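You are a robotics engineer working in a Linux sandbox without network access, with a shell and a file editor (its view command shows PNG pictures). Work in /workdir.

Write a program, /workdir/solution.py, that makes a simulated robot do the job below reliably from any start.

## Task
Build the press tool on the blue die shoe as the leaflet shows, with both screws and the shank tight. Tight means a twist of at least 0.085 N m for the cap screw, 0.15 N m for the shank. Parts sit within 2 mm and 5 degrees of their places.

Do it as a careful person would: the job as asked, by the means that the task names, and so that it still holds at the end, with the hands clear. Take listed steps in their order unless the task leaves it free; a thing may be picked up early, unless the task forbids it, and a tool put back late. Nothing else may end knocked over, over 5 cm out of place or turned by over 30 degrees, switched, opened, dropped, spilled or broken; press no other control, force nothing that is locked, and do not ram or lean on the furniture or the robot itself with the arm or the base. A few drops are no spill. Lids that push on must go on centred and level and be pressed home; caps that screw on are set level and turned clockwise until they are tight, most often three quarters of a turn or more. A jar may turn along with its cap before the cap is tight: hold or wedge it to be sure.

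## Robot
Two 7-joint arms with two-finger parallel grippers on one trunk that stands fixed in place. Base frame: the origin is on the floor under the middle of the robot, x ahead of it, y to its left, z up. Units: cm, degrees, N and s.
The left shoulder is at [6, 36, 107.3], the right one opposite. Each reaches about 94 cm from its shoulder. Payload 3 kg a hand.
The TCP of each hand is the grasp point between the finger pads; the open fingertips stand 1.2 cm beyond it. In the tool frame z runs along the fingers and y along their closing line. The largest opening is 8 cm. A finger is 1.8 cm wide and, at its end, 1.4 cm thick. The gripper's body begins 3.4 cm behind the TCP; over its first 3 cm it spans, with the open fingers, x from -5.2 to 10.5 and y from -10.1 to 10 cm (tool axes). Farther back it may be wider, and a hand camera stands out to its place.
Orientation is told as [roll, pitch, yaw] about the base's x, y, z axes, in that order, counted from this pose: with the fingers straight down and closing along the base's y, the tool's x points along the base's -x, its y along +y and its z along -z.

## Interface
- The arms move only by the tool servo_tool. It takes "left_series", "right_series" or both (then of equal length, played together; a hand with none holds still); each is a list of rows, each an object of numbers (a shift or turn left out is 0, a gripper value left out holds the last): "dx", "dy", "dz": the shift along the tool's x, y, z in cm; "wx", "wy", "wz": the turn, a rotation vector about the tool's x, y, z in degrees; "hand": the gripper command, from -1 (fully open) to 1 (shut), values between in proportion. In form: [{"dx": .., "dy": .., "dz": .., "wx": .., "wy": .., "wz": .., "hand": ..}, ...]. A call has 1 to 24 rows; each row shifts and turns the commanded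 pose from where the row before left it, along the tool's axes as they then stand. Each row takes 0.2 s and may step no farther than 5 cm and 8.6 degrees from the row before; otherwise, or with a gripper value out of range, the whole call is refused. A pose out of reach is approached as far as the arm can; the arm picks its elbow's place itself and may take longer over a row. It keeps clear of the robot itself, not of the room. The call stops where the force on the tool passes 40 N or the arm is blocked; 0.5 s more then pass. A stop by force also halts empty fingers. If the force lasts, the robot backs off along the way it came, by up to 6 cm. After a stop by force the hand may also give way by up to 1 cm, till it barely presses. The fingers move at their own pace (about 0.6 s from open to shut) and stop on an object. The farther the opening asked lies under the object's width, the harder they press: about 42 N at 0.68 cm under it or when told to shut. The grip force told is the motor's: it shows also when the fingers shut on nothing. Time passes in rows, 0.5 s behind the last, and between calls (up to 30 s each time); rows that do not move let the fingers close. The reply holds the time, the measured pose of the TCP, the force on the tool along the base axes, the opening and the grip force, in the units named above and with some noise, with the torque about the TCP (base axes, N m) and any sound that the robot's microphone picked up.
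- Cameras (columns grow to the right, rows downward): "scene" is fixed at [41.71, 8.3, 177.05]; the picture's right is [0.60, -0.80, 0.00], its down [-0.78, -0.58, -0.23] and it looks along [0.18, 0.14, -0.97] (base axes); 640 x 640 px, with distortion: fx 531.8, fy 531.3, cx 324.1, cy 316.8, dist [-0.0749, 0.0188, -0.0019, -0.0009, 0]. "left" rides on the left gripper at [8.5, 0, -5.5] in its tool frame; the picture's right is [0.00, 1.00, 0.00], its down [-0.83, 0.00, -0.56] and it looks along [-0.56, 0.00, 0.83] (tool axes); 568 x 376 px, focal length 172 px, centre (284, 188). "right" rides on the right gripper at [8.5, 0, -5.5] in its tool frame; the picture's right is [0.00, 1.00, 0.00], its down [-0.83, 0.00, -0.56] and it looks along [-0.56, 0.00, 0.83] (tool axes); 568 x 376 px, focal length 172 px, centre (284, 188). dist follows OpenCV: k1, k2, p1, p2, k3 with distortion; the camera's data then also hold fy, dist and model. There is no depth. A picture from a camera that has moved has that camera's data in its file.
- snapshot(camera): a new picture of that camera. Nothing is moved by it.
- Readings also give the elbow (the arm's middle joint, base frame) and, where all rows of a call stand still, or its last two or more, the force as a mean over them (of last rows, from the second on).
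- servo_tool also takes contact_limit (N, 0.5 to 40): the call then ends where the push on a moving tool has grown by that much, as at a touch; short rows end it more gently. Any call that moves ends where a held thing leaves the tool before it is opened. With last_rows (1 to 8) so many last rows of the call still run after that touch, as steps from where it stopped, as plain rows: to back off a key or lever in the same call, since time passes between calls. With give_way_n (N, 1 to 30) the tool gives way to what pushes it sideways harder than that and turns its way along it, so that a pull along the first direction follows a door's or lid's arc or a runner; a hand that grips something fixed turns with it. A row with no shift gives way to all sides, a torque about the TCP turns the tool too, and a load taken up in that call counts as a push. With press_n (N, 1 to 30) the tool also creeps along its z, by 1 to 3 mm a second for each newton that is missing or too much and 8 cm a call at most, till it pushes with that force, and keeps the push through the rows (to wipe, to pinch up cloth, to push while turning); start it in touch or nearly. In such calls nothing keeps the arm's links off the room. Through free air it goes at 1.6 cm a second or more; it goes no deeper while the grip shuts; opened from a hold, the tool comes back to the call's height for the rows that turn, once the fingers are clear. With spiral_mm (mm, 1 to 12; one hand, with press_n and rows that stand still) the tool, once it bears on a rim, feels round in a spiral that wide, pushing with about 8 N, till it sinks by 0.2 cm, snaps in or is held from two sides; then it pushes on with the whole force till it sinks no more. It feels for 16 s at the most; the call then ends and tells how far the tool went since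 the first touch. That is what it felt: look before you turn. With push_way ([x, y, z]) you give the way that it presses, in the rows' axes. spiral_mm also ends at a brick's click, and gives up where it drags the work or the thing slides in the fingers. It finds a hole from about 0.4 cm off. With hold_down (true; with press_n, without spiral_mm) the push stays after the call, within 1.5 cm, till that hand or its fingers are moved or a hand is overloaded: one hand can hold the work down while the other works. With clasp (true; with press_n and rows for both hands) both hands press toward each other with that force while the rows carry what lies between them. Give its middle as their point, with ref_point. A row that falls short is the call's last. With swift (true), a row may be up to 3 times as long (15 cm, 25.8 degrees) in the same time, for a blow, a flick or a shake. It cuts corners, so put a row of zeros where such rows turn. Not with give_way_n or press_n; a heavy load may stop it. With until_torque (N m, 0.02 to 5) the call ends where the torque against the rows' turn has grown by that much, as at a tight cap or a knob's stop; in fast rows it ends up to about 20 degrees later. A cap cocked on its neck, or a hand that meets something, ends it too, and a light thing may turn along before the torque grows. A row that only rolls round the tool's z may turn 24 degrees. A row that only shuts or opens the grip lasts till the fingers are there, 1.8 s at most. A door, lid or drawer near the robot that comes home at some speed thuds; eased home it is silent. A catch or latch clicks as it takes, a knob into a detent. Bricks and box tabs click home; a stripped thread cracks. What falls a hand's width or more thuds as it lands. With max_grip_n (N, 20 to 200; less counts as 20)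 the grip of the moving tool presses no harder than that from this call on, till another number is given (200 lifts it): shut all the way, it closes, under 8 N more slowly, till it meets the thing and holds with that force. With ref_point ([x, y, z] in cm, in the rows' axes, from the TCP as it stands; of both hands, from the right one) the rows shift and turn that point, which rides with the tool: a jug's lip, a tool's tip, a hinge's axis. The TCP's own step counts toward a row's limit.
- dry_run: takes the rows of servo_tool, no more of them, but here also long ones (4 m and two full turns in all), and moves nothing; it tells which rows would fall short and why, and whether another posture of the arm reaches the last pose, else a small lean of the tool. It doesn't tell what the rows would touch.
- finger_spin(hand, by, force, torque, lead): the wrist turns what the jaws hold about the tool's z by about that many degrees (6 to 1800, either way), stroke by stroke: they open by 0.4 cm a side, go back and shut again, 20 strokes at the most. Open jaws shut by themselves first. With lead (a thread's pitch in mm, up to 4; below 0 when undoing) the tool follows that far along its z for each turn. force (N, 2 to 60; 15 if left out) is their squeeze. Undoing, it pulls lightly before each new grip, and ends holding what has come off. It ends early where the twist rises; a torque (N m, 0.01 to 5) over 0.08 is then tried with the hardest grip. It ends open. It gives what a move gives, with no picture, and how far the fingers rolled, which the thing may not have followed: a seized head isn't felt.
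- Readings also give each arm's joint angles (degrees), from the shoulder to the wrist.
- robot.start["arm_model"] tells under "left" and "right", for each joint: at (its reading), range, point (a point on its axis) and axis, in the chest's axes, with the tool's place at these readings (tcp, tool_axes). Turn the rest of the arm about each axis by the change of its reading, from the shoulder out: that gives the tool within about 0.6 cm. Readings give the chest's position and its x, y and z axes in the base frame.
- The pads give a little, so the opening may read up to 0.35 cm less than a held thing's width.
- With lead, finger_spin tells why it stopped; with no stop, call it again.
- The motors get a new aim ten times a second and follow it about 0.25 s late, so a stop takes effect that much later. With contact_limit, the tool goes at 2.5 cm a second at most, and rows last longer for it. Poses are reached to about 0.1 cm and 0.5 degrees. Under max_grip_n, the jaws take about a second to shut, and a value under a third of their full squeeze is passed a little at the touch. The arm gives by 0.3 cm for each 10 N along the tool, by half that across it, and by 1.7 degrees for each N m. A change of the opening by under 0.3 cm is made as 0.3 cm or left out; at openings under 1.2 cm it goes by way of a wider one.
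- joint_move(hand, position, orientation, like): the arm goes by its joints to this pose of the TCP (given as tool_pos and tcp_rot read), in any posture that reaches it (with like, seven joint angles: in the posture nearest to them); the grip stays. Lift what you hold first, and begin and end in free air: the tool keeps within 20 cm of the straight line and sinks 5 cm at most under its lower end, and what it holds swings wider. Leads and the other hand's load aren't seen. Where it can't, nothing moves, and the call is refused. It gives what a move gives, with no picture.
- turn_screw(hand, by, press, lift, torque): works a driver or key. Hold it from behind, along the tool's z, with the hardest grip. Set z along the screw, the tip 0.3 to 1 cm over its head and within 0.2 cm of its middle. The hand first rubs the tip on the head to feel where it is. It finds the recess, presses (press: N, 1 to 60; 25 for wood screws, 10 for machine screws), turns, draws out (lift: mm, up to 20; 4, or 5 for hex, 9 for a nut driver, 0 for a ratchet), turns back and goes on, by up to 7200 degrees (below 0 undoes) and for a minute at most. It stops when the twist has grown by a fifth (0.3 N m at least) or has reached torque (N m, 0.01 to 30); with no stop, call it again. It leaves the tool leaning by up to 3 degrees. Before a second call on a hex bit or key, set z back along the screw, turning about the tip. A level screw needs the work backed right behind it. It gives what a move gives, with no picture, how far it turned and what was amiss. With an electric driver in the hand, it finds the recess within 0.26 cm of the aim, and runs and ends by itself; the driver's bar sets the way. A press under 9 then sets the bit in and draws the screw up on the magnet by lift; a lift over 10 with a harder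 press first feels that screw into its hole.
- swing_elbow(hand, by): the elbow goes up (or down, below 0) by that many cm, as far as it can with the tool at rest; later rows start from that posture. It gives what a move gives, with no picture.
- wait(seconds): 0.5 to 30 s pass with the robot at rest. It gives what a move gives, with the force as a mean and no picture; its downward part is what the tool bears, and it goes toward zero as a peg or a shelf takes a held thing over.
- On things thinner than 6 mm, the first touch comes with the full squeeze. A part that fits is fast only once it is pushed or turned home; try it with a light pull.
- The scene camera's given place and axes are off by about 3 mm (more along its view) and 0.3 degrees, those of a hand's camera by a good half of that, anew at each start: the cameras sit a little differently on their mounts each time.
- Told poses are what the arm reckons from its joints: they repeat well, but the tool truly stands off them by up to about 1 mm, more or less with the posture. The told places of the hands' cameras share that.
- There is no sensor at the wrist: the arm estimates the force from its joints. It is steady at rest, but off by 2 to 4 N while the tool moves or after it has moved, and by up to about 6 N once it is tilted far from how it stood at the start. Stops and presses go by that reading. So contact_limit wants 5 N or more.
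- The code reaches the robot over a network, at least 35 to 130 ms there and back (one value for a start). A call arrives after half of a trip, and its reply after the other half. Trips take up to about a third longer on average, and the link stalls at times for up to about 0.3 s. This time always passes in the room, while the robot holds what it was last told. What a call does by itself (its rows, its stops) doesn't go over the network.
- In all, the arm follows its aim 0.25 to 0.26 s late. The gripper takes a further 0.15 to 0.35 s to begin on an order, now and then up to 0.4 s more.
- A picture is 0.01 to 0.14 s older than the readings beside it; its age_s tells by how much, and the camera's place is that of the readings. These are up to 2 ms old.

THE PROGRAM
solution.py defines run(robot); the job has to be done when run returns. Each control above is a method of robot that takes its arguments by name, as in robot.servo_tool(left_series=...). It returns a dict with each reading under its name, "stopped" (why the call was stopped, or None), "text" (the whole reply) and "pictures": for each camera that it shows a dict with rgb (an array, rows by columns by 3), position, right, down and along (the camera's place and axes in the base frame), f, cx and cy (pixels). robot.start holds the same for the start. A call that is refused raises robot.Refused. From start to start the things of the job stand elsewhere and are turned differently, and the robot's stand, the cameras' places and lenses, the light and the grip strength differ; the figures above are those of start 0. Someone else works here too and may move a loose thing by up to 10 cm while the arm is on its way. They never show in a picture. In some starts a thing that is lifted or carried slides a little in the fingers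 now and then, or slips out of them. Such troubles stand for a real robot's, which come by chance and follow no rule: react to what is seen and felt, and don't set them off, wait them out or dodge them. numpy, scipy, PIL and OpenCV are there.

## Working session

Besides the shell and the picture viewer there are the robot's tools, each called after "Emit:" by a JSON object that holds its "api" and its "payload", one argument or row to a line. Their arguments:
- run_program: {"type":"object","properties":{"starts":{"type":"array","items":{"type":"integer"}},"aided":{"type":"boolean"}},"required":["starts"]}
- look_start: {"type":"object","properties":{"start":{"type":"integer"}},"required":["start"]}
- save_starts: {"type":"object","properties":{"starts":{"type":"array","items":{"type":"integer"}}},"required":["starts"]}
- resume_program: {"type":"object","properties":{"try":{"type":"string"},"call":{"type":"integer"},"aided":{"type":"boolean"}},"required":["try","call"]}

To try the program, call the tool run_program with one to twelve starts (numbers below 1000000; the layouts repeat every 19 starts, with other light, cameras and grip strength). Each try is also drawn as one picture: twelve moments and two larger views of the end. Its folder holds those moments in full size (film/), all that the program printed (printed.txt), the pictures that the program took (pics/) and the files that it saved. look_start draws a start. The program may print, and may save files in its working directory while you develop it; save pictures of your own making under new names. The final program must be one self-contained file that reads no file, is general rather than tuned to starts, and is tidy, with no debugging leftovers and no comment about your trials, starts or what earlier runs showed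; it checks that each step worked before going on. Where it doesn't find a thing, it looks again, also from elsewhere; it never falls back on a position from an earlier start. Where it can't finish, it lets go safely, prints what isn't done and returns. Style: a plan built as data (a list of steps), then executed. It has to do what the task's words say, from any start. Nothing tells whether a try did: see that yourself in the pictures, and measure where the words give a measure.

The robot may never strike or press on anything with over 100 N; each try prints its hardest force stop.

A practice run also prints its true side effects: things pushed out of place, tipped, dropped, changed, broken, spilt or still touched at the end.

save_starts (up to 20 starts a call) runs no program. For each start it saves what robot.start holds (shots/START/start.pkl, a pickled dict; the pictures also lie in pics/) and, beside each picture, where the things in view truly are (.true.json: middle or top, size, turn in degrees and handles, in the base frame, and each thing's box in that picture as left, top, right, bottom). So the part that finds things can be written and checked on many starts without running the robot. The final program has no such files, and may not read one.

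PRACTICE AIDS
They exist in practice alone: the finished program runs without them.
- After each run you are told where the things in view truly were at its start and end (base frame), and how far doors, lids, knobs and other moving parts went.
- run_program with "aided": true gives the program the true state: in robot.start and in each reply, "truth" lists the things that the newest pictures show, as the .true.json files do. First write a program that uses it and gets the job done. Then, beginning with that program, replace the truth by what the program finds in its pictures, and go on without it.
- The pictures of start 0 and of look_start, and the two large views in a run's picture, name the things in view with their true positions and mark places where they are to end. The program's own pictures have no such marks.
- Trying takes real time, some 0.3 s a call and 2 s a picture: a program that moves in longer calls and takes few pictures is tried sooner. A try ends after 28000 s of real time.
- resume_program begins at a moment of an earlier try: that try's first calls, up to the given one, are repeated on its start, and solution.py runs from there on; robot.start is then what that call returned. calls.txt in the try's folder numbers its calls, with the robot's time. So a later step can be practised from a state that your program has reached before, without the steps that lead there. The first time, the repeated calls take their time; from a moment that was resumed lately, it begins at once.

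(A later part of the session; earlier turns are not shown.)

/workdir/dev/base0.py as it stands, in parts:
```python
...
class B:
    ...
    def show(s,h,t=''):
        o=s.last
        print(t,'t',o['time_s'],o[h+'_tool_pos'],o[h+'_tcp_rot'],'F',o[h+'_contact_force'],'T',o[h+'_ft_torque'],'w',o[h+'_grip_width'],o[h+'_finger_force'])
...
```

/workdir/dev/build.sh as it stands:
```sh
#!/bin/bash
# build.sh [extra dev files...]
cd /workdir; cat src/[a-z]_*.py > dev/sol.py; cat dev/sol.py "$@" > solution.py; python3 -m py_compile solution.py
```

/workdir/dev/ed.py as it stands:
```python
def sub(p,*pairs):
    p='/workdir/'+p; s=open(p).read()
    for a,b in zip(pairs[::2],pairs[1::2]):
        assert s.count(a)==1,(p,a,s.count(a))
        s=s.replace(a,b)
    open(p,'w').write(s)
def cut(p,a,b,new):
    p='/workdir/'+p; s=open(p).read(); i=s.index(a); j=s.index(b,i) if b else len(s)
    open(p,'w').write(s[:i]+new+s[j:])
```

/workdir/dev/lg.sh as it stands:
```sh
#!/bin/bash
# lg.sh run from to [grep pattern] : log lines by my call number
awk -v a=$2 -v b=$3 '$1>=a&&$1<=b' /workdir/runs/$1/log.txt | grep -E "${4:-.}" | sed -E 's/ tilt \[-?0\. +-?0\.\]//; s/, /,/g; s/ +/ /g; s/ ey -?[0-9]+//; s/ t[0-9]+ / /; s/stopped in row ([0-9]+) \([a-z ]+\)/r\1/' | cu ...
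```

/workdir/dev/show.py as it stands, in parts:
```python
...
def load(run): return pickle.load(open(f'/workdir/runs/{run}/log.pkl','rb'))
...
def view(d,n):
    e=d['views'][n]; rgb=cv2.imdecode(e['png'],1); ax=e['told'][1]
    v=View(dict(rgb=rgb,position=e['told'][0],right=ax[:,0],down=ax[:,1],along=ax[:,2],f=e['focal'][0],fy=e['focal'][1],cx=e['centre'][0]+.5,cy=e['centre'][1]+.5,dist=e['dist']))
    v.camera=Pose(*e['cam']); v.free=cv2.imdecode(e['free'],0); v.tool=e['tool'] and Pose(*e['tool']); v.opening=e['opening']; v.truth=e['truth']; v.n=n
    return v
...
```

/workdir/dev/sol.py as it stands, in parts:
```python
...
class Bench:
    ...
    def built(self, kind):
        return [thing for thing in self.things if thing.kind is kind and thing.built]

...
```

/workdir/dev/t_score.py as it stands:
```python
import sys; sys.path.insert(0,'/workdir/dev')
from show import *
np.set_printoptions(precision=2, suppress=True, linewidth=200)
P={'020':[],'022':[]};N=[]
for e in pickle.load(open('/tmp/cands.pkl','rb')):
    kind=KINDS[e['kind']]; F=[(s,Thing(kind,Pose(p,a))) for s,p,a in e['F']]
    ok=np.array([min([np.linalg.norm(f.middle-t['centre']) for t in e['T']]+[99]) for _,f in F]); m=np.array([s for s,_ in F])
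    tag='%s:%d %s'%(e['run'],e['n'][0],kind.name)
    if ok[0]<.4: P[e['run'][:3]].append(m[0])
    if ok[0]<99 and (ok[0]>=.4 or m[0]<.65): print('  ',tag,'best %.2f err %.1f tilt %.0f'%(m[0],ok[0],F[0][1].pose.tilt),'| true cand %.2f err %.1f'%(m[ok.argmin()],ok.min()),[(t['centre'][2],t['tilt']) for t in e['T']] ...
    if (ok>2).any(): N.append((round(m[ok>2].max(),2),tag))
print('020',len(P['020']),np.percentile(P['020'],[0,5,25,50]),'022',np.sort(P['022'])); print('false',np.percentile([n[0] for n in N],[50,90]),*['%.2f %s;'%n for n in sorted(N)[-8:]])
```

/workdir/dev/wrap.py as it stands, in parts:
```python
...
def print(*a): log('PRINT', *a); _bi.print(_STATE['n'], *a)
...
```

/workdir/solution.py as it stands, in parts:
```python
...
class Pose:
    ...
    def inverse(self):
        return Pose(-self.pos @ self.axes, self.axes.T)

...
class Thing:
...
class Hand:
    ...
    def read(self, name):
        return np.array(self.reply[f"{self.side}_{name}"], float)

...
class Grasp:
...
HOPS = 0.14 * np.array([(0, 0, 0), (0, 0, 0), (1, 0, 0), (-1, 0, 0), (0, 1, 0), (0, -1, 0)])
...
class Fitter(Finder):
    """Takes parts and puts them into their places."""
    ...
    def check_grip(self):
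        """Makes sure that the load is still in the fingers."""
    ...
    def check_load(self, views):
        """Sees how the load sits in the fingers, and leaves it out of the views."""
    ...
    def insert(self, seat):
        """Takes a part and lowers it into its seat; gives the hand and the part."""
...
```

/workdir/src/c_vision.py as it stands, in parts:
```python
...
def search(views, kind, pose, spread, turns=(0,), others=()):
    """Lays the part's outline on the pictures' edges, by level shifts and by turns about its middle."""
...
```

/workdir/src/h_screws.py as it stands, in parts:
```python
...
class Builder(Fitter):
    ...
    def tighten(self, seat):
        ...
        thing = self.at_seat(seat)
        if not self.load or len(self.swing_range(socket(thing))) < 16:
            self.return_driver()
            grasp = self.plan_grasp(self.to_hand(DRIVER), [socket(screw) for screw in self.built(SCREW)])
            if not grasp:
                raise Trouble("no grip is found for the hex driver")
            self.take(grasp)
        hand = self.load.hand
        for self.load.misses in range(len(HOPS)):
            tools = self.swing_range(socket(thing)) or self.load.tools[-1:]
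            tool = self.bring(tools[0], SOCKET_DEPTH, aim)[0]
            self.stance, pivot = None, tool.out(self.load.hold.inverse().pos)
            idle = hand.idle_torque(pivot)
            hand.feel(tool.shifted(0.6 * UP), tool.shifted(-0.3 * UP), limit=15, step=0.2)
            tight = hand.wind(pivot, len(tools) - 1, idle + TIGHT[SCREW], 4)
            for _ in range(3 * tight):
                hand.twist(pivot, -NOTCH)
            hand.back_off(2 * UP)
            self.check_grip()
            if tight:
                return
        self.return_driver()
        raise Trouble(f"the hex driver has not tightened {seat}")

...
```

```bash
cd /workdir && python3 - <<'E'
import sys; sys.path.insert(0,'dev')
from ed import *
sub('src/h_screws.py','for self.load.misses in range(len(HOPS)):','for _ in HOPS:',
'''            self.check_grip()
            if tight:
''','''            self.check_grip()
            self.load.misses = 0 if tight else self.load.misses + 1
            if tight:
''')
E
dev/build.sh dev/wrap.py; python3 dev/fake.py 1,2 0 0 | cut -c1-200; python3 -c "
import ast;ast.parse(open('/workdir/solution.py').read())"; cat > /tmp/smoke.py <<'E'
import sys,pickle,os; sys.path.insert(0,'/workdir'); sys.path.insert(0,'/workdir/dev')
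import show, solution as S, numpy as np
d=show.load('022_start22'); e=[s for s in d['slides'] if s['kind']=='punch'][0]
vs=[show.view(d,n) for n in e['n']]
class H: pose=vs[-1].tool; opening=1.1; yaw_of=lambda s,t:-90
b=S.Fitter.__new__(S.Fitter); b.load=S.Grasp(H(),S.Thing(S.PUNCH,None),S.Pose(*e['held']).inverse(),[],0); b.stance=(None,vs[-1].tool)
b.check_load(vs); b.load.misses=1; b.check_load(vs); print(*S._LOG,sep='\n')
E
python3 /tmp/smoke.py
```

```text
layout 1 ok drops 0 calls 483 13s
  put hex driver [ 68.9 -16.3  74.5] tilt 0
layout 2 ok drops 0 calls 502 18s
  take die spring right cost 8.5 lean [-20, -20]
  put die spring [59.8  1.4 74. ] tilt 0
  take die bush left cost 11.3 lean [20, 20]
  take die spring right cost 2.8 lean [0, 0]
  put hex driver [ 84.8 -42.7  74.5] tilt 0
0 t0 held punch [0. 0. 0.] [0. 0. 0.] TRUE err [ 0.07 -0.09 -0.07] y-140.0 t0
0 t0 fit check_load<<module> punch [278, 281] [61.07  3.5  85.  ] yaw -139.9 tilt [-0.2  0. ] moved [-0.01 -0.01  0.02] sup 0.91 TRUE err [ 0.06 -0.1  -0.05] y-140.0 t0
0 t0 SLID punch [ 0.1  -0.01  2.3 ] [0. 1. 0.] TRUE err [ 0.06 -0.04 -2.35] y-140.0 t0
0 t0 fit check_load<<module> punch [278, 281] [61.07  3.49 82.7 ] yaw -139.9 tilt [-0.2 -0.2] moved [-0.   -0.11 -0.  ] sup 0.24 TRUE err [ 0.06 -0.12 -2.35] y-140.0 t0
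```

Emit:
{"api": "run_program", "payload": {
  "starts": [19,20,21,22,24,25,27,31,32,33],
  "aided": true
}}

```text
start 19: the program ran to its end; ended at 1650 s after 997 calls; force stops 0; side effects: none; picture: runs/023_start19/film.png
truly, at the start (base frame, cm): guide pillar middle [57.5, 43.9, 79.3], turned -85.0 degrees; die bush middle [51.7, 11.9, 75.1], turned 88.0 degrees; die spring middle [82.4, 13.4, 75.5], turned 114.0 degrees; punch middle [57.8, 39.4, 77.3], turned -85.0 degrees; guide pillar middle [52.7, 43.5, 79.3], turned -85.0 degrees; die bush middle [60.2, 19.7, 75.1], turned 7.0 degrees; die spring middle [74.3, 20.2, 75.5], turned 88.0 degrees; punch middle [53.0, 39.0, 77.3], turned -85.0 degrees; stripper plate middle [53.4, -15.1, 75.8], turned -91.0 degrees; punch plate middle [60.6, -15.2, 76.0], turned -91.0 degrees; clamp bridge middle [67.8, -15.3, 76.3], turned -91.0 degrees; cap screw middle [58.1, 35.4, 76.7], turned -85.0 degrees; cap screw middle [53.3, 35.0, 76.7], turned -85.0 degrees; shank middle [56.1, 30.2, 77.6], turned -85.0 degrees; hex driver middle [81.0, -21.4, 80.9], turned -95.0 degrees; wooden rest middle [60.6, -15.2, 74.7], turned -91.0 degrees
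truly, at the end (base frame, cm): guide pillar middle [66.0, 0.8, 79.0], turned 169.0 degrees; die spring middle [65.9, 0.8, 80.0], turned 53.0 degrees; guide pillar middle [65.9, 13.2, 79.0], turned -124.0 degrees; die spring middle [66.0, 13.2, 80.0], turned 126.0 degrees; stripper plate middle [66.0, 7.0, 78.1], turned -90.0 degrees; punch plate middle [65.9, 7.0, 82.1], turned -90.0 degrees; clamp bridge middle [66.0, 7.0, 83.6], turned -90.0 degrees; cap screw middle [65.9, 10.7, 83.6], turned -73.0 degrees; cap screw middle [65.9, 3.3, 83.6], turned -146.0 degrees; shank middle [66.0, 7.0, 85.6], turned -94.0 degrees; hex driver middle [81.2, -21.4, 80.9], turned -94.0 degrees; wooden rest middle [60.6, -15.2, 74.7], turned -91.0 degrees; white tool block middle [55.7, 36.2, 75.3], turned -85.0 degrees; new wheel middle [65.0, 72.0, 75.6], turned -90.0 degrees; driver stand middle [81.2, -21.3, 76.0], turned -95.0 degrees
112 put in the right guide pillar: the guide pillar is not seen in its place
219 put in the right die bush: the die bush does not go in
304 put in the left die spring: the die spring does not go in
319 put in the left die spring: the die spring does not go in
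334 put in the left die spring: the die spring does not go in
550 put in the left cap screw: the left arm did not get there: stopped in row 6 (left hand): the held thing left the tool
994 The press tool is built.
997 END pi0.1 pi0.0/179 bu? bu? pl0.0y0 sp0.0 sp0.1 pl0.1y0 pu0.1 pu0.1 br0.0y0 sc0.1 sc0.1 sh0.0

start 20: the program ran to its end; ended at 1242 s after 746 calls; force stops 0; side effects: none; picture: runs/023_start20/film.png
truly, at the start (base frame, cm): guide pillar middle [66.1, 29.0, 79.3], turned -104.0 degrees; die bush middle [61.9, 40.3, 75.1], turned 64.0 degrees; die spring middle [81.5, 27.1, 75.5], turned -108.0 degrees; punch middle [65.0, 24.6, 77.3], turned -104.0 degrees; guide pillar middle [61.5, 30.2, 79.3], turned -104.0 degrees; die bush middle [47.6, 0.9, 75.1], turned 65.0 degrees; die spring middle [51.7, 9.4, 75.5], turned -118.0 degrees; punch middle [60.4, 25.8, 77.3], turned -104.0 degrees; stripper plate middle [48.8, -33.4, 75.8], turned -84.0 degrees; punch plate middle [56.0, -32.6, 76.0], turned -84.0 degrees; clamp bridge middle [63.1, -31.9, 76.3], turned -84.0 degrees; cap screw middle [64.0, 20.7, 76.7], turned -104.0 degrees; cap screw middle [59.4, 21.9, 76.7], turned -104.0 degrees; shank middle [60.5, 16.5, 77.6], turned -104.0 degrees; hex driver middle [68.8, -16.2, 80.9], turned -128.0 degrees; driver stand middle [69.0, -16.3, 76.0], turned -128.0 degrees
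truly, at the end (base frame, cm): guide pillar middle [61.0, 3.2, 79.0], turned -124.0 degrees; die spring middle [61.0, -9.2, 80.0], turned -138.0 degrees; guide pillar middle [61.0, -9.2, 79.0], turned -124.0 degrees; die spring middle [61.0, 3.2, 80.0], turned -128.0 degrees; stripper plate middle [61.0, -3.0, 78.1], turned -89.0 degrees; punch plate middle [61.0, -3.1, 82.1], turned -90.0 degrees; clamp bridge middle [61.0, -3.0, 83.6], turned -90.0 degrees; cap screw middle [61.0, -6.8, 83.6], turned -158.0 degrees; cap screw middle [61.0, 0.6, 83.6], turned -158.0 degrees; shank middle [61.0, -3.0, 85.6], turned -117.0 degrees; new wheel middle [60.0, 62.0, 75.6], turned -90.0 degrees; wooden rest middle [55.9, -32.6, 74.7], turned -84.0 degrees; hex driver middle [69.0, -16.2, 80.9], turned -127.0 degrees; wheel guard middle [65.0, 83.0, 85.6], turned -90.0 degrees; worn wheel middle [65.0, 83.0, 83.0], turned -90.0 degrees; driver stand middle [69.0, -16.3, 76.0], turned -128.0 degrees
640 put in the shank: the right arm did not get there: stopped in row 8 (right hand): the arm was blocked
641 put in the shank: the right arm did not get there: stopped in row 3 (right hand): the arm was blocked
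642 put in the shank: the right arm did not get there: stopped in row 4 (right hand): the arm was blocked
743 The press tool is built.
746 END pi0.0 pi0.0 bu? bu? pl0.0y1 sp0.0 sp0.0 pl0.1y0 pu? pu? br0.0y0 sc0.1 sc0.1 sh0.0

start 21: the program ran to its end; ended at 1475 s after 862 calls; force stops 0; side effects: none; picture: runs/023_start21/film.png
truly, at the start (base frame, cm): guide pillar middle [73.9, 20.8, 79.3], turned -84.0 degrees; die bush middle [82.3, 20.9, 75.1], turned -146.0 degrees; die spring middle [84.7, -5.3, 75.5], turned -151.0 degrees; punch middle [74.4, 16.3, 77.3], turned -84.0 degrees; guide pillar middle [69.2, 20.3, 79.3], turned -84.0 degrees; die bush middle [62.9, -7.8, 75.1], turned -120.0 degrees; die spring middle [84.7, -20.7, 75.5], turned 178.0 degrees; punch middle [69.6, 15.8, 77.3], turned -84.0 degrees; stripper plate middle [59.1, -36.8, 75.8], turned -84.0 degrees; punch plate middle [66.3, -36.1, 76.0], turned -84.0 degrees; clamp bridge middle [73.4, -35.3, 76.3], turned -84.0 degrees; cap screw middle [74.8, 12.4, 76.7], turned -84.0 degrees; cap screw middle [70.1, 11.9, 76.7], turned -84.0 degrees; shank middle [73.0, 7.1, 77.6], turned -84.0 degrees; wooden rest middle [66.3, -36.1, 74.7], turned -84.0 degrees; white tool block middle [72.3, 13.1, 75.3], turned -84.0 degrees
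truly, at the end (base frame, cm): guide pillar middle [71.0, -6.8, 79.0], turned -124.0 degrees; die spring middle [71.0, -6.8, 80.0], turned 87.0 degrees; guide pillar middle [71.0, -19.2, 79.0], turned -79.0 degrees; die spring middle [71.0, -19.2, 80.0], turned -141.0 degrees; stripper plate middle [71.0, -13.0, 78.1], turned -90.0 degrees; punch plate middle [70.9, -13.0, 82.1], turned -90.0 degrees; clamp bridge middle [71.0, -13.0, 83.6], turned -90.0 degrees; cap screw middle [71.0, -9.3, 83.6], turned -136.0 degrees; cap screw middle [70.9, -16.7, 83.6], turned -142.0 degrees; shank middle [71.0, -13.0, 85.6], turned -77.0 degrees; new wheel middle [70.0, 52.0, 75.6], turned -90.0 degrees; wheel guard middle [75.0, 73.0, 85.6], turned -90.0 degrees; hex driver middle [84.7, -43.1, 80.9], turned -54.0 degrees; worn wheel middle [75.0, 73.0, 83.0], turned -90.0 degrees; wooden rest middle [66.3, -36.0, 74.7], turned -84.0 degrees; driver stand middle [84.8, -42.9, 76.0], turned -53.0 degrees
161 put in the left die bush: the die bush does not go in
176 put in the left die bush: the die bush does not go in
191 put in the left die bush: the die bush does not go in
859 The press tool is built.
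862 END pi0.0 pi0.0 bu? bu? pl0.0y0 sp0.0 sp0.0 pl0.1y0 pu? pu? br0.0y0 sc0.0 sc0.1 sh0.0

start 22: the program ran to its end; ended at 1400 s after 843 calls; force stops 0; side effects: none; picture: runs/023_start22/film.png
truly, at the start (base frame, cm): guide pillar middle [57.2, 28.9, 79.3], turned -118.0 degrees; die bush middle [64.7, 47.9, 75.1], turned -113.0 degrees; die spring middle [73.3, 8.1, 75.5], turned 178.0 degrees; punch middle [55.0, 24.9, 77.3], turned -118.0 degrees; guide pillar middle [52.9, 31.2, 79.3], turned -118.0 degrees; die bush middle [72.1, 21.9, 75.1], turned -126.0 degrees; die spring middle [73.1, -4.5, 75.5], turned -126.0 degrees; punch middle [50.8, 27.2, 77.3], turned -118.0 degrees; stripper plate middle [48.8, -25.3, 75.8], turned -68.0 degrees; punch plate middle [55.4, -22.6, 76.0], turned -68.0 degrees; clamp bridge middle [62.1, -19.9, 76.3], turned -68.0 degrees; cap screw middle [53.1, 21.4, 76.7], turned -118.0 degrees; cap screw middle [48.9, 23.7, 76.7], turned -118.0 degrees; shank middle [48.6, 18.2, 77.6], turned -118.0 degrees; hex driver middle [76.5, -19.7, 80.9], turned -80.0 degrees; wooden rest middle [55.4, -22.6, 74.7], turned -68.0 degrees
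truly, at the end (base frame, cm): guide pillar middle [61.1, -4.2, 79.0], turned -146.0 degrees; die spring middle [61.0, 8.2, 80.0], turned 144.0 degrees; guide pillar middle [61.0, 8.2, 79.0], turned -146.0 degrees; die spring middle [61.0, -4.2, 80.0], turned -73.0 degrees; stripper plate middle [61.0, 2.0, 78.1], turned -89.0 degrees; punch plate middle [61.1, 2.0, 82.1], turned -90.0 degrees; clamp bridge middle [61.0, 2.0, 83.6], turned -90.0 degrees; cap screw middle [61.1, -1.7, 83.6], turned -164.0 degrees; cap screw middle [61.1, 5.7, 83.6], turned -158.0 degrees; shank middle [61.0, 2.0, 85.6], turned -122.0 degrees; new wheel middle [60.0, 67.0, 75.6], turned -90.0 degrees; hex driver middle [76.5, -19.7, 80.9], turned -80.0 degrees; wooden rest middle [55.4, -22.6, 74.7], turned -68.0 degrees; driver stand middle [76.6, -19.6, 76.0], turned -80.0 degrees; wheel guard middle [65.0, 88.0, 85.6], turned -90.0 degrees; worn wheel middle [65.0, 88.0, 83.0], turned -90.0 degrees
182 put in the stripper plate: the right arm did not get there: stopped in row 3 (right hand): the held thing left the tool
290 put in the right die spring: the right arm did not get there: stopped in row 7 (right hand): the held thing left the tool
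840 The press tool is built.
843 END pi0.0 pi0.1 bu? bu? pl0.0y1 sp0.0 sp0.0/180 pl0.1y0 pu0.2 pu0.1 br0.0y0 sc0.1 sc0.1 sh0.0

start 24: the program ran to its end; ended at 1319 s after 813 calls; force stops 1, the hardest at 40 N; side effects: none; picture: runs/023_start24/film.png
truly, at the start (base frame, cm): guide pillar middle [65.5, 29.1, 79.3], turned -103.0 degrees; die bush middle [61.5, 5.3, 75.1], turned -152.0 degrees; die spring middle [73.7, 21.7, 75.5], turned 176.0 degrees; punch middle [64.5, 24.7, 77.3], turned -103.0 degrees; guide pillar middle [60.8, 30.2, 79.3], turned -103.0 degrees; die bush middle [57.9, 0.0, 75.1], turned -81.0 degrees; die spring middle [88.5, 13.6, 75.5], turned 107.0 degrees; punch middle [59.8, 25.8, 77.3], turned -103.0 degrees; stripper plate middle [61.3, -13.4, 75.8], turned -116.0 degrees; punch plate middle [67.8, -16.6, 76.0], turned -116.0 degrees; clamp bridge middle [74.3, -19.7, 76.3], turned -116.0 degrees; cap screw middle [63.6, 20.8, 76.7], turned -103.0 degrees; cap screw middle [58.9, 21.9, 76.7], turned -103.0 degrees; shank middle [60.1, 16.5, 77.6], turned -103.0 degrees; hex driver middle [86.1, -22.2, 80.9], turned -82.0 degrees; wooden rest middle [67.8, -16.6, 74.7], turned -116.0 degrees
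truly, at the end (base frame, cm): guide pillar middle [71.0, 13.2, 79.0], turned -101.0 degrees; die spring middle [70.9, 0.8, 80.0], turned 165.0 degrees; guide pillar middle [70.9, 0.8, 79.0], turned -124.0 degrees; die spring middle [71.0, 13.2, 80.0], turned 148.0 degrees; stripper plate middle [71.0, 7.0, 78.1], turned -90.0 degrees; punch plate middle [70.9, 6.9, 82.1], turned -91.0 degrees; clamp bridge middle [71.0, 7.0, 83.6], turned -90.0 degrees; cap screw middle [70.9, 3.2, 83.6], turned -141.0 degrees; cap screw middle [71.0, 10.6, 83.6], turned -134.0 degrees; shank middle [71.0, 7.0, 85.6], turned -108.0 degrees; wooden rest middle [67.8, -16.6, 74.7], turned -116.0 degrees; hex driver middle [86.2, -22.1, 80.9], turned -82.0 degrees; new wheel middle [70.0, 72.0, 75.6], turned -90.0 degrees; driver stand middle [86.3, -22.1, 76.0], turned -82.0 degrees
810 The press tool is built.
813 END pi0.0 pi0.1 bu? bu? pl0.0y0 sp0.0 sp0.1 pl0.1y-1 pu? pu? br0.0y0 sc0.1 sc0.1 sh0.0

start 25: the program ran to its end; ended at 1389 s after 872 calls; force stops 0; side effects: none; picture: runs/023_start25/film.png
truly, at the start (base frame, cm): guide pillar middle [54.3, 24.7, 79.3], turned -89.0 degrees; die bush middle [69.7, -3.1, 75.1], turned -24.0 degrees; die spring middle [55.5, 4.1, 75.5], turned -103.0 degrees; punch middle [54.4, 20.2, 77.3], turned -89.0 degrees; guide pillar middle [49.5, 24.6, 79.3], turned -89.0 degrees; die bush middle [72.3, -15.1, 75.1], turned 129.0 degrees; die spring middle [67.3, 24.3, 75.5], turned 25.0 degrees; punch middle [49.6, 20.1, 77.3], turned -89.0 degrees; stripper plate middle [48.2, -33.1, 75.8], turned -108.0 degrees; punch plate middle [55.1, -35.4, 76.0], turned -108.0 degrees; clamp bridge middle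 [61.9, -37.6, 76.3], turned -108.0 degrees; cap screw middle [54.5, 16.2, 76.7], turned -89.0 degrees; cap screw middle [49.7, 16.1, 76.7], turned -89.0 degrees; shank middle [52.2, 11.2, 77.6], turned -89.0 degrees; hex driver middle [74.8, -33.0, 80.9], turned -111.0 degrees; white tool block middle [52.0, 17.2, 75.3], turned -89.0 degrees
truly, at the end (base frame, cm): guide pillar middle [60.9, -6.8, 79.0], turned -123.0 degrees; guide pillar middle [61.1, -19.2, 79.0], turned -124.0 degrees; die spring middle [61.0, -19.2, 80.0], turned -2.0 degrees; stripper plate middle [61.0, -13.0, 78.1], turned -89.0 degrees; punch plate middle [61.0, -13.0, 82.1], turned -89.0 degrees; clamp bridge middle [61.0, -12.9, 83.6], turned -89.0 degrees; cap screw middle [60.9, -9.3, 83.6], turned -141.0 degrees; cap screw middle [61.1, -16.7, 83.6], turned -147.0 degrees; shank middle [61.0, -12.9, 85.6], turned -107.0 degrees; wheel guard middle [65.0, 73.0, 85.6], turned -90.0 degrees; worn wheel middle [65.0, 73.0, 83.0], turned -90.0 degrees; new wheel middle [60.0, 52.0, 75.6], turned -90.0 degrees; hex driver middle [75.0, -33.0, 80.9], turned -111.0 degrees; wooden rest middle [55.1, -35.4, 74.7], turned -108.0 degrees; driver stand middle [75.0, -32.9, 76.0], turned -111.0 degrees
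143 put in the right die bush: the die bush is no longer where it was
869 The press tool is built.
872 END pi0.1 pi0.1 bu? bu? pl0.0y1 sp0.0 sp0.0 pl0.0y1 pu? pu? br0.1y1 sc0.1 sc0.1 sh0.1

start 27: the program ran to its end; ended at 1282 s after 768 calls; force stops 0; side effects: none; picture: runs/023_start27/film.png
truly, at the start (base frame, cm): guide pillar middle [54.7, 20.8, 79.3], turned -109.0 degrees; die bush middle [60.0, 19.6, 75.1], turned -100.0 degrees; die spring middle [51.5, 37.3, 75.5], turned -32.0 degrees; punch middle [53.2, 16.6, 77.3], turned -109.0 degrees; guide pillar middle [50.2, 22.4, 79.3], turned -109.0 degrees; die bush middle [65.0, 32.3, 75.1], turned -153.0 degrees; die spring middle [42.8, 30.3, 75.5], turned -42.0 degrees; punch middle [48.7, 18.2, 77.3], turned -109.0 degrees; stripper plate middle [51.8, -26.4, 75.8], turned -101.0 degrees; punch plate middle [58.9, -27.9, 76.0], turned -101.0 degrees; clamp bridge middle [66.0, -29.3, 76.3], turned -101.0 degrees; cap screw middle [51.9, 12.8, 76.7], turned -109.0 degrees; cap screw middle [47.4, 14.4, 76.7], turned -109.0 degrees; shank middle [48.0, 8.9, 77.6], turned -109.0 degrees; hex driver middle [74.5, -11.8, 80.9], turned -63.0 degrees; driver stand middle [74.6, -11.6, 76.0], turned -63.0 degrees
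truly, at the end (base frame, cm): guide pillar middle [61.0, -4.2, 79.0], turned -124.0 degrees; die spring middle [61.0, 8.2, 80.0], turned -61.0 degrees; guide pillar middle [61.0, 8.2, 79.0], turned -124.0 degrees; die spring middle [61.0, -4.2, 80.0], turned -73.0 degrees; stripper plate middle [61.0, 2.0, 78.1], turned -89.0 degrees; punch plate middle [61.1, 2.0, 82.1], turned -90.0 degrees; clamp bridge middle [61.1, 2.0, 83.6], turned -90.0 degrees; cap screw middle [61.1, 5.7, 83.6], turned -165.0 degrees; cap screw middle [61.1, -1.7, 83.6], turned -154.0 degrees; shank middle [61.1, 2.0, 85.6], turned -138.0 degrees; wooden rest middle [58.9, -27.9, 74.7], turned -101.0 degrees; new wheel middle [60.0, 67.0, 75.6], turned -90.0 degrees; hex driver middle [74.7, -11.8, 80.9], turned -64.0 degrees; wheel guard middle [65.0, 88.0, 85.6], turned -90.0 degrees; worn wheel middle [65.0, 88.0, 83.0], turned -90.0 degrees; driver stand middle [74.6, -11.6, 76.0], turned -63.0 degrees
128 put in the left die bush: the die bush does not go in
765 The press tool is built.
768 END pi0.0 pi0.0 bu? bu? pl0.0y1 sp0.0 sp0.0 pl0.1y0 pu? pu? br0.1y0 sc0.1 sc0.1 sh0.1

start 31: the program ran to its end; ended at 1291 s after 771 calls; force stops 0; side effects: none; picture: runs/023_start31/film.png
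truly, at the start (base frame, cm): guide pillar middle [73.3, 40.9, 79.3], turned -108.0 degrees; die bush middle [54.9, 11.6, 75.1], turned -100.0 degrees; die spring middle [80.7, 9.2, 75.5], turned 126.0 degrees; punch middle [71.9, 36.6, 77.3], turned -108.0 degrees; guide pillar middle [68.7, 42.4, 79.3], turned -108.0 degrees; die bush middle [82.3, -2.5, 75.1], turned -123.0 degrees; die spring middle [65.4, 21.0, 75.5], turned 25.0 degrees; punch middle [67.3, 38.1, 77.3], turned -108.0 degrees; stripper plate middle [59.1, -14.3, 75.8], turned -90.0 degrees; punch plate middle [66.3, -14.2, 76.0], turned -90.0 degrees; clamp bridge middle [73.5, -14.2, 76.3], turned -90.0 degrees; cap screw middle [70.6, 32.8, 76.7], turned -108.0 degrees; cap screw middle [66.0, 34.3, 76.7], turned -108.0 degrees; shank middle [66.8, 28.8, 77.6], turned -108.0 degrees; white tool block middle [68.6, 34.5, 75.3], turned -108.0 degrees; wooden rest middle [66.3, -14.2, 74.7], turned -90.0 degrees
truly, at the end (base frame, cm): guide pillar middle [71.0, 0.8, 79.0], turned -146.0 degrees; die spring middle [71.0, 0.8, 80.0], turned -164.0 degrees; guide pillar middle [71.0, 13.2, 79.0], turned -124.0 degrees; die spring middle [71.0, 13.2, 80.0], turned 25.0 degrees; stripper plate middle [71.0, 7.0, 78.1], turned -89.0 degrees; punch plate middle [71.0, 7.0, 82.1], turned -90.0 degrees; clamp bridge middle [71.0, 7.0, 83.6], turned -90.0 degrees; cap screw middle [71.0, 10.7, 83.6], turned -149.0 degrees; cap screw middle [71.0, 3.3, 83.6], turned -166.0 degrees; shank middle [71.0, 7.0, 85.6], turned -127.0 degrees; wooden rest middle [66.3, -14.2, 74.7], turned -90.0 degrees; new wheel middle [70.0, 72.0, 75.6], turned -90.0 degrees; white tool block middle [68.6, 34.5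, 75.3], turned -108.0 degrees; hex driver middle [86.6, -10.8, 80.9], turned -98.0 degrees
768 The press tool is built.
771 END pi0.0 pi0.0 bu? bu? pl0.0y1 sp0.0 sp0.0 pl0.0y0 pu? pu? br0.0y0 sc0.0 sc0.0 sh0.0

start 32: the program ran to its end; ended at 1712 s after 1013 calls; force stops 0; side effects: none; picture: runs/023_start32/film.png
truly, at the start (base frame, cm): guide pillar middle [82.2, 31.5, 79.3], turned -89.0 degrees; die bush middle [90.9, 20.9, 75.1], turned -96.0 degrees; die spring middle [82.8, 37.4, 75.5], turned 61.0 degrees; punch middle [82.3, 27.0, 77.3], turned -89.0 degrees; guide pillar middle [77.4, 31.4, 79.3], turned -89.0 degrees; die bush middle [69.3, 2.6, 75.1], turned -149.0 degrees; die spring middle [68.4, -14.7, 75.5], turned 6.0 degrees; punch middle [77.5, 26.9, 77.3], turned -89.0 degrees; stripper plate middle [65.9, -30.7, 75.8], turned -104.0 degrees; punch plate middle [72.9, -32.5, 76.0], turned -104.0 degrees; clamp bridge middle [79.8, -34.3, 76.3], turned -104.0 degrees; cap screw middle [82.3, 23.0, 76.7], turned -89.0 degrees; cap screw middle [77.5, 22.9, 76.7], turned -89.0 degrees; shank middle [80.0, 18.0, 77.6], turned -89.0 degrees; wooden rest middle [72.9, -32.5, 74.7], turned -104.0 degrees
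truly, at the end (base frame, cm): guide pillar middle [76.0, -9.2, 79.0], turned -79.0 degrees; die spring middle [76.0, 3.2, 80.0], turned 71.0 degrees; guide pillar middle [76.0, 3.2, 79.0], turned -101.0 degrees; die spring middle [76.0, -9.2, 80.0], turned 16.0 degrees; stripper plate middle [76.0, -3.0, 78.1], turned -89.0 degrees; punch plate middle [76.0, -3.1, 82.1], turned -90.0 degrees; clamp bridge middle [76.0, -3.0, 83.6], turned -90.0 degrees; cap screw middle [76.0, -6.8, 83.6], turned -87.0 degrees; cap screw middle [76.0, 0.6, 83.6], turned -135.0 degrees; shank middle [76.0, -3.0, 85.6], turned -98.0 degrees; wooden rest middle [72.9, -32.5, 74.7], turned -104.0 degrees; new wheel middle [75.0, 62.0, 75.6], turned -90.0 degrees; wheel guard middle [80.0, 83.0, 85.6], turned -90.0 degrees; worn wheel middle [80.0, 83.0, 83.0], turned -90.0 degrees
169 put in the right guide pillar: the guide pillar is not seen in its place
254 put in the left die bush: the left arm did not get there: stopped in row 14 (left hand): the held thing left the tool
381 put in the right die bush: the die bush does not go in
1010 The press tool is built.
1013 END pi0.0 pi0.0/180 bu? bu? pl0.0y1 sp0.0 sp0.0 pl0.1y0 pu? pu? br0.0y0 sc0.1 sc0.1 sh0.0

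start 33: the program ran to its end; ended at 1385 s after 809 calls; force stops 0; side effects: none; picture: runs/023_start33/film.png
truly, at the start (base frame, cm): guide pillar middle [78.0, 39.6, 79.3], turned -99.0 degrees; die bush middle [68.5, 1.4, 75.1], turned 61.0 degrees; die spring middle [89.8, 23.7, 75.5], turned 80.0 degrees; punch middle [77.3, 35.2, 77.3], turned -99.0 degrees; guide pillar middle [73.3, 40.4, 79.3], turned -99.0 degrees; die bush middle [85.9, 0.0, 75.1], turned -60.0 degrees; die spring middle [66.7, -3.7, 75.5], turned -1.0 degrees; punch middle [72.6, 35.9, 77.3], turned -99.0 degrees; stripper plate middle [66.8, -21.4, 75.8], turned -61.0 degrees; punch plate middle [73.1, -17.9, 76.0], turned -61.0 degrees; clamp bridge middle [79.3, -14.4, 76.3], turned -61.0 degrees; cap screw middle [76.7, 31.2, 76.7], turned -99.0 degrees; cap screw middle [72.0, 32.0, 76.7], turned -99.0 degrees; shank middle [73.6, 26.7, 77.6], turned -99.0 degrees; wooden rest middle [73.1, -17.9, 74.7], turned -61.0 degrees; hex driver middle [90.6, -20.3, 80.9], turned -68.0 degrees
truly, at the end (base frame, cm): guide pillar middle [76.0, 0.8, 79.0], turned -124.0 degrees; die spring middle [76.0, 13.2, 80.0], turned -171.0 degrees; guide pillar middle [76.0, 13.2, 79.0], turned -124.0 degrees; die spring middle [76.0, 0.8, 80.0], turned -1.0 degrees; stripper plate middle [76.0, 7.0, 78.1], turned -89.0 degrees; punch plate middle [76.0, 7.0, 82.1], turned -90.0 degrees; clamp bridge middle [76.0, 7.0, 83.6], turned -90.0 degrees; cap screw middle [76.0, 10.7, 83.6], turned -142.0 degrees; cap screw middle [76.0, 3.3, 83.6], turned -154.0 degrees; shank middle [76.0, 7.0, 85.6], turned -117.0 degrees; wooden rest middle [73.1, -17.9, 74.7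], turned -61.0 degrees; new wheel middle [75.0, 72.0, 75.6], turned -90.0 degrees; hex driver middle [90.9, -20.3, 80.9], turned -67.0 degrees; white tool block middle [74.5, 32.6, 75.3], turned -99.0 degrees
806 The press tool is built.
809 END pi0.0 pi0.0 bu? bu? pl0.0y1 sp0.0 sp0.0 pl0.0y0 pu? pu? br0.0y0 sc0.0 sc0.0 sh0.0
```

```bash
cd /workdir && cp -r src bak/src_023
W=170 dev/lg.sh 023_start20 632 646 | grep -v " fit "; grep -h "left the tool" runs/023*/log.txt | grep -v PRINT | cut -c1-100; grep -n -E "passe|40 N|overload" runs/023_start24/log.txt | cut -c1-250
```

```text
632 move<bring r [68.93,-16.25,88.82] [0.0,-0.1,74.7] F [1.4,-1.7,-0.6] Tz 0.0 w 2.74 28.9 MISS [-0.03 0.01]
633 feel<lower r contact=6 [68.99,-16.22,87.64] [0.0,0.0,74.7] F [0.2,0.3,-1.2] Tz 0.1 w 2.74 28.9 INMISS [0.02 0.02]
634 feel<lower r contact=7.0 [68.97,-16.16,84.98] [0.0,0.0,74.7] F [1.7,-0.1,0.8] Tz 0.02 w 2.74 28.6 !! r11: touch
635 fingers<let_go r [68.97,-16.16,84.98] [0.0,-0.1,74.7] F [1.5,-0.2,0.6] Tz 0.01 w 3.54 0.2 
636 back_off<let_go r [68.97,-16.24,88.44] [0.0,-0.1,74.7] F [2.7,0.2,-2.3] Tz -0.03 w 3.54 0.1 
638 STEP put in the shank
638 PLAN shank left cost 0.0 [60.46 16.53 78.9 ] yaw -74 lean -0 [60.96 -3.04 87.25] yaw -90 lean -0
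639 move<travel r [68.99,-16.26,105.03] [0.0,-0.1,74.7] F [1.7,-0.7,0.6] Tz -0.06 w 3.54 0.2 
640 move<travel r [62.27,-31.4,105.15] [0.0,-0.2,29.9] F [3.2,-1.0,0.6] Tz -0.08 w 3.54 0.1 !! the right forearm leant on something,up to 92 N hardest press of base,trunk
640 PRINT put in the shank: the right arm did not get there: r8: the arm was blocked
640 PLAN shank left cost 0.0 [60.46 16.53 78.9 ] yaw -74 lean -0 [60.96 -3.04 87.25] yaw -90 lean -0
641 move<travel r [60.7,-35.13,105.22] [-0.3,-0.2,19.1] F [3.8,0.2,-0.3] Tz -0.01 w 3.54 0.1 !! the right forearm leant on something,up to 52 N hardest press of base,trun
641 PRINT put in the shank: the right arm did not get there: r3: the arm was blocked
641 PLAN shank left cost 0.0 [60.46 16.53 78.9 ] yaw -74 lean -0 [60.96 -3.04 87.25] yaw -90 lean -0
642 move<travel r [58.47,-41.35,105.24] [0.0,-0.2,3.9] F [0.2,-1.3,1.1] Tz -0.16 w 3.54 0.0 !! the right forearm leant on something,up to 32 N hardest press of base,trunk
642 PRINT put in the shank: the right arm did not get there: r4: the arm was blocked
642 PLAN shank left cost 0.0 [60.46 16.53 78.9 ] yaw -74 lean -0 [60.96 -3.04 87.25] yaw -90 lean -0
643 move<travel l [60.42,16.47,87.37] [-0.1,0.2,-74.5] F [-0.8,-0.5,0.0] Tz 0.25 w 3.86 0.2 !! hardest press of base,trunk or arm so far: 58 N
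646 move<take l [60.46,16.45,81.9] [0.0,-0.2,-74.9] F [-1.4,-0.7,0.3] Tz 0.35 w 3.86 0.1 !! hardest press of base,trunk or arm so far: 58 N
550 t896     move<travel l [57.98, 35.55, 92.71] [0.0, -0.3, -55.6] F [0.1, 0.2, -2.1] Tz -0.15 w 0.
182 t288     move<travel r [48.97, -25.64, 88.13] [0.2, -8.1, 112.1] F [-0.2, -0.7, -2.7] Tz 0.16 w 
290 t468     move<travel r [62.6, -4.28, 92.2] [0.3, -0.3, 2.0] F [0.0, -0.2, -0.6] Tz 0.15 w 0.0 15
254 t400     move<travel l [76.02, -1.34, 88.25] [0.2, 0.2, -90.2] F [0.7, -0.3, 0.1] Tz -0.07 w 0.0
137:154 t239     fingers<let_go l [70.92, 8.49, 77.67] [0.0, 0.1, -90.0] F [0.9, -0.7, 0.3] Tz 0.0 w 2.71 0.1 ey 20 !! stopped in row 1 (left hand): the force on the tool passed its limit at 40 N (the readings are from after the stop)
```

```bash
cd /workdir && grep -E "^[0-9]+ t[0-9]+  +[a-z_<>]+ r " runs/023_start20/log.txt | python3 -c "
import sys,re
last=None
for l in sys.stdin:
    m=re.search(r'^(\d+) t\d+ +(\S+) r .*?\[(.*?)\] \[.*?, (\S+)\].* ey (\S+)',l); e=int(m.group(5))
    if last is None or abs(e-last)>2: print(m.group(1),m.group(2)[:6],[round(float(x)) for x in m.group(3).split(',')],round(float(m.group(4))),e,end='; '); last=e
"; echo; for f in runs/023*/log.txt; do python3 -c "
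import sys,re
E={'l':[],'r':[]}
for l in open('$f'):
    m=re.search(r'^(\d+) t\d+ +(\S+) ([lr]) .* ey (\S+)',l)
    if m: E[m.group(3)].append(int(m.group(4)))
print('$f'[14:16],{k:(min(v),max(v),v[-1]) for k,v in E.items()})"; done; W=170 dev/lg.sh 023_start24 150 156; grep -l leant runs/02*/log.txt
```

```text
1 move<t [62, -21, 103] 0 -33; 18 move<t [61, -3, 88] 0 -26; 21 move<t [61, -3, 86] 100 -30; 24 move<t [61, -3, 84] 0 -25; 27 move<t [61, -3, 105] 0 -28; 28 move<t [58, -43, 105] 0 -37; 139 move<t [48, 1, 84] 100 -25; 145 feel<t [48, 1, 76] 100 -22; 148 move<t [48, 1, 92] 100 -27; 152 look_a [61, -5, 88] -5 -23; 164 move<t [61, -4, 86] 90 -26; 165 move<t [61, -5, 86] 175 -29; 168 look_a [61, -4, 86] -5 -22; 172 move<t [49, -34, 84] 96 -34; 182 move<t [61, -3, 87] 176 -25; 185 look_a [61, -3, 87] -4 -18; 188 move<t [61, -3, 86] 90 -21; 204 move<t [61, -3, 86] 176 -25; 207 look_a [61, -3, 86] -4 -17; 217 feel<t [52, 9, 77] 100 -14; 220 move<t [52, 9, 92] 100 -19; 221 move<t [61, 3, 88] -179 -22; 224 look_a [61, 3, 88] 1 -15; 227 move<t [61, 3, 88] 90 -18; 237 move<t [61, 3, 86] 0 -15; 240 look_a [61, 3, 86] -180 -21; 243 move<t [61, 3, 105] 180 -24; 244 move<t [58, -43, 105] 0 -38; 281 move<t [56, -33, 84] 96 -32; 291 move<t [61, -3, 87] 175 -24; 294 look_a [61, -3, 87] -4 -17; 297 move<t [61, -3, 86] 90 -21; 307 move<t [61, -3, 86] 176 -24; 310 look_a [61, -3, 86] -4 -17; 313 move<t [61, -3, 105] -4 -23; 314 move<t [58, -43, 105] 0 -39; 381 move<t [63, -32, 85] 96 -26; 391 move<t [61, -3, 88] 176 -20; 394 look_a [61, -3, 88] -4 -13; 397 move<t [61, -3, 87] 90 -16; 407 move<t [61, -3, 88] 176 -20; 410 look_a [61, -3, 88] -4 -12; 413 move<t [61, -3, 105] -4 -17; 414 move<t [58, -43, 105] 0 -32; 549 move<t [69, -16, 94] 73 -43; 559 move<t [61, 1, 98] 178 -39; 591 move<t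 [61, -7, 98] 173 -46; 594 look_a [61, -7, 98] -7 -41; 597 move<t [61, -7, 98] 173 -46; 622 move<t [69, -16, 91] 163 -49; 625 look_a [69, -16, 91] -18 -45; 628 move<t [69, -16, 90] 75 -48; 640 move<t [62, -31, 105] 30 -54; 
19 {'l': (5, 42, 26), 'r': (-40, -16, -35)}
20 {'l': (17, 39, 32), 'r': (-54, -12, -52)}
21 {'l': (15, 40, 39), 'r': (-40, -12, -38)}
22 {'l': (7, 50, 28), 'r': (-41, -10, -25)}
24 {'l': (13, 47, 39), 'r': (-37, -16, -37)}
25 {'l': (16, 55, 49), 'r': (-39, -9, -36)}
27 {'l': (24, 52, 35), 'r': (-37, -14, -37)}
31 {'l': (18, 40, 39), 'r': (-37, -15, -37)}
32 {'l': (19, 43, 35), 'r': (-41, -7, -41)}
33 {'l': (18, 42, 38), 'r': (-38, -16, -38)}
150 move<bring l [71.05,8.49,79.19] [0.0,0.1,-90.0] F [-0.8,-2.4,-2.8] Tz -0.11 w 1.92 20.7 MISS [0.05 0. ]
151 move<bring l [71.06,8.48,78.96] [0.0,0.1,-90.0] F [0.3,-1.3,-1.8] Tz -0.05 w 1.91 20.8 MISS [ 0.06 -0.01]
152 feel<lower l contact=6 [70.99,8.44,77.93] [0.1,0.0,-90.1] F [4.3,-4.8,-1.9] Tz 0.04 w 1.91 21.0 INMISS [-0.01 -0.05]
153 feel<lower l contact=7.0 [71.01,8.4,77.68] [0.0,0.1,-90.0] F [1.7,-1.9,-0.8] Tz -0.05 w 1.91 21.0 !! r3: touch
154 fingers<let_go l [70.92,8.49,77.67] [0.0,0.1,-90.0] F [0.9,-0.7,0.3] Tz 0.0 w 2.71 0.1 !! r1: the force on the tool passed its limit at 40 N (the readings are from af
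155 back_off<let_go l [70.99,8.46,81.19] [0.0,0.1,-90.0] F [1.6,0.3,-1.2] Tz -0.23 w 2.71 0.0 
156 move<travel l [70.97,8.46,86.19] [0.0,0.1,-90.0] F [0.4,-0.4,-0.4] Tz -0.25 w 2.71 0.1 
runs/023_start20/log.txt
```

```bash
cd /workdir && W=175 dev/lg.sh 023_start21 154 161; W=175 dev/lg.sh 023_start21 162 210 "feel|check_load"; W=175 dev/lg.sh 023_start19 297 350 "feel|check_load|leaning"; W=175 dev/lg.sh 023_start27 120 145 "feel|check_load|shoe"
```

```text
154 held die bush [0. 0. 0.] [0. 0. 0.] TRUE err [-0.16 0.07 0. ] y-16.0 t13
154 fit check_load<bring die bush [151,154] [ 71.48 -11.35 86.23] yaw 105.0 tilt [-12.6 -4.1] moved [-0. -0. 0.] sup 0.94 TRUE err [-0.16 0.07 0. ] y-16.0 t13
154 fit sight<sight_built die shoe [151,154] [ 71. -12.92 74. ] yaw -89.9 moved [0.05 0.13 0. ] sup 0.92 
155 move<travel r [71.05,-11.42,80.34] [0.1,-7.8,50.3] F [-0.1,-0.4,-1.9] Tz 0.13 w 1.92 35.5 
156 move<bring r [71.0,-11.39,79.93] [0.1,-7.8,49.8] F [0.1,0.1,-2.0] Tz 0.08 w 1.92 36.0 MISS [0. 0.04]
157 move<bring r [71.0,-11.43,79.61] [0.1,-7.8,49.8] F [0.3,-0.4,-1.9] Tz 0.12 w 1.92 35.4 MISS [0. 0.]
158 move<bring r [70.99,-11.41,79.38] [0.1,-7.8,49.8] F [0.0,-0.4,-1.4] Tz 0.01 w 1.92 35.8 MISS [-0.01 0.02]
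159 move<bring r [71.01,-11.42,79.14] [0.1,-7.8,49.8] F [-0.6,-0.6,-2.1] Tz 0.12 w 1.92 36.1 MISS [0.01 0.01]
160 feel<lower r contact=6 [71.1,-11.37,78.52] [0.0,-8.2,49.9] F [1.5,2.4,-3.2] Tz 0.06 w 1.92 36.2 !! r9: touch INMISS [0.11 0.07]
161 back_off<lower r [71.0,-11.45,80.52] [0.0,-7.8,50.2] F [-1.9,-0.4,-3.1] Tz -0.14 w 1.92 35.5 
161 PRINT put in the left die bush: the die bush does not go in
169 fit check_load<bring die bush [166,169] [ 71.16 -11.37 86.22] yaw 105.3 tilt [-3.3 -3.9] moved [ 0.03 -0.01 0. ] sup 0.86 TRUE err [-0.1 0.06 0.02] y-15.0 t5
175 feel<lower r contact=6 [71.02,-11.37,78.61] [0.0,-8.5,129.8] F [0.0,-0.4,-1.5] Tz 0.05 w 1.92 36.1 !! r8: touch INMISS [-0. 0.07]
184 fit check_load<bring die bush [181,184] [ 70.9 -11.26 86.22] yaw -73.6 tilt [ 3.1 -8.7] moved [-0.01 0. 0. ] sup 0.94 TRUE err [ 0.16 -0.03 0.01] y166.0 t9
190 feel<lower r contact=6 [70.9,-11.59,78.76] [-0.1,-9.0,50.0] F [0.0,-0.8,-0.9] Tz 0.26 w 1.92 36.1 !! r9: touch INMISS [-0. -0.01]
199 fit check_load<bring die bush [196,199] [ 71.08 -11.42 86.08] yaw 105.5 tilt [-2.8 -4.3] moved [ 0.02 -0.01 -0. ] sup 0.89 TRUE err [-0.17 0.1 -0.03] y-15.0 t5
205 feel<lower r contact=6 [70.93,-11.32,78.14] [-0.1,-9.2,129.7] F [-0.4,-1.0,-1.5] Tz -0.03 w 1.92 36.0 INMISS [0.02 0.02]
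206 feel<lower r contact=7.0 [70.94,-11.33,77.84] [-0.1,-9.2,129.7] F [-0.8,-1.2,-0.5] Tz -0.02 w 1.92 35.3 !! r3: touch
303 feel<lower l contact=6 [66.06,12.95,86.05] [-0.1,8.9,-79.8] F [-0.6,0.2,-0.9] Tz 0.33 w 2.27 22.9 !! r9: touch INMISS [ 0.04 -0.07]
312 fit check_load<bring die spring [309,312] [66.29 13.61 86.27] yaw 103.8 tilt [ -6.1 -10.6] moved [0.1 0.03 0.01] sup 0.67 TRUE err [ 0.13 0.14 -0.27] y-168.0 t10
312 fit sight_leaning<sight_seat guide pillar [309,312] [66.01 13.32 74.5 ] yaw -89.9 tilt [ 0.2 -1.6] moved [-0. 0.02 -0. ] sup 0.80 TRUE err [ 0.02 0.09 -0. ] y-120.0 t1
318 feel<lower l contact=6 [66.15,13.05,86.13] [-0.2,11.1,-60.1] F [-0.4,1.0,-0.7] Tz 0.28 w 2.27 23.1 !! r9: touch INMISS [0.07 0.01]
327 fit check_load<bring die spring [324,327] [65.58 13.53 86.25] yaw -74.9 tilt [ 9. -8.2] moved [-0.01 -0. 0. ] sup 0.78 TRUE err [-0.08 0.12 -0.29] y12.0 t11
327 fit sight_leaning<sight_seat guide pillar [324,327] [65.97 13.33 74.5 ] yaw -89.8 tilt [ 0.5 -1.4] moved [-0.01 0.02 0. ] sup 0.79 TRUE err [0.01 0.12 0. ] y-120.0 t1
333 feel<lower l contact=6 [66.06,13.14,86.14] [0.0,11.3,-99.8] F [0.0,-0.5,-0.4] Tz 0.31 w 2.24 23.3 !! r8: touch INMISS [ 0.04 -0.07]
342 fit check_load<bring die spring [339,342] [66.05 13.69 86.25] yaw 103.5 tilt [-2.9 -9.7] moved [ 0.03 -0. 0. ] sup 0.60 TRUE err [ 0.08 0.14 -0.18] y-175.0 t11
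342 fit sight_leaning<sight_seat guide pillar [339,342] [65.98 13.33 74.5 ] yaw -89.8 tilt [ 0.4 -1.3] moved [-0.01 0.02 0. ] sup 0.79 TRUE err [0.02 0.12 0. ] y-120.0 t1
348 feel<lower l contact=6 [66.14,13.08,85.58] [-0.1,11.7,-40.0] F [1.7,0.8,0.1] Tz 0.23 w 2.24 23.0 INMISS [-0.07 0.05]
349 feel<lower l contact=7.0 [66.1,13.17,80.89] [0.0,11.5,-39.9] F [0.3,2.2,2.8] Tz 0.14 w 2.21 22.8 
121 fit check_load<bring die bush [118,121] [60.97 3.38 86.04] yaw 64.2 tilt [0.1 0.1] moved [ 0. 0. -0.01] sup 0.81 TRUE err [ 0.07 -0.02 0.04] y-88.0 t0
121 fit sight<sight_built die shoe [118,121] [61.07 1.91 74. ] yaw -89.8 moved [ 0.01 -0. 0. ] sup 0.97 
127 feel<lower l contact=6 [61.04,3.37,78.39] [0.0,-0.3,-89.7] F [0.3,-1.2,0.3] Tz 0.06 w 1.91 33.8 !! r8: touch INMISS [-0.02 -0.05]
136 fit check_load<bring die bush [133,136] [61.11 3.36 86.02] yaw 64.1 tilt [-1.1 0.2] moved [ 0.04 0. -0. ] sup 0.81 TRUE err [ 0.09 -0.03 0.01] y-89.0 t0
136 fit sight<sight_built die shoe [133,136] [61.06 1.94 74. ] yaw -89.8 moved [0. 0.03 0. ] sup 0.97 
142 feel<lower l contact=6 [61.04,3.39,77.97] [0.1,0.5,-69.8] F [1.9,-2.8,0.8] Tz 0.08 w 1.91 33.9 INMISS [-0.01 -0.06]
143 feel<lower l contact=7.0 [61.05,3.39,77.72] [0.1,0.6,-69.7] F [2.2,-2.1,2.1] Tz 0.05 w 1.91 34.1 !! r3: touch
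```

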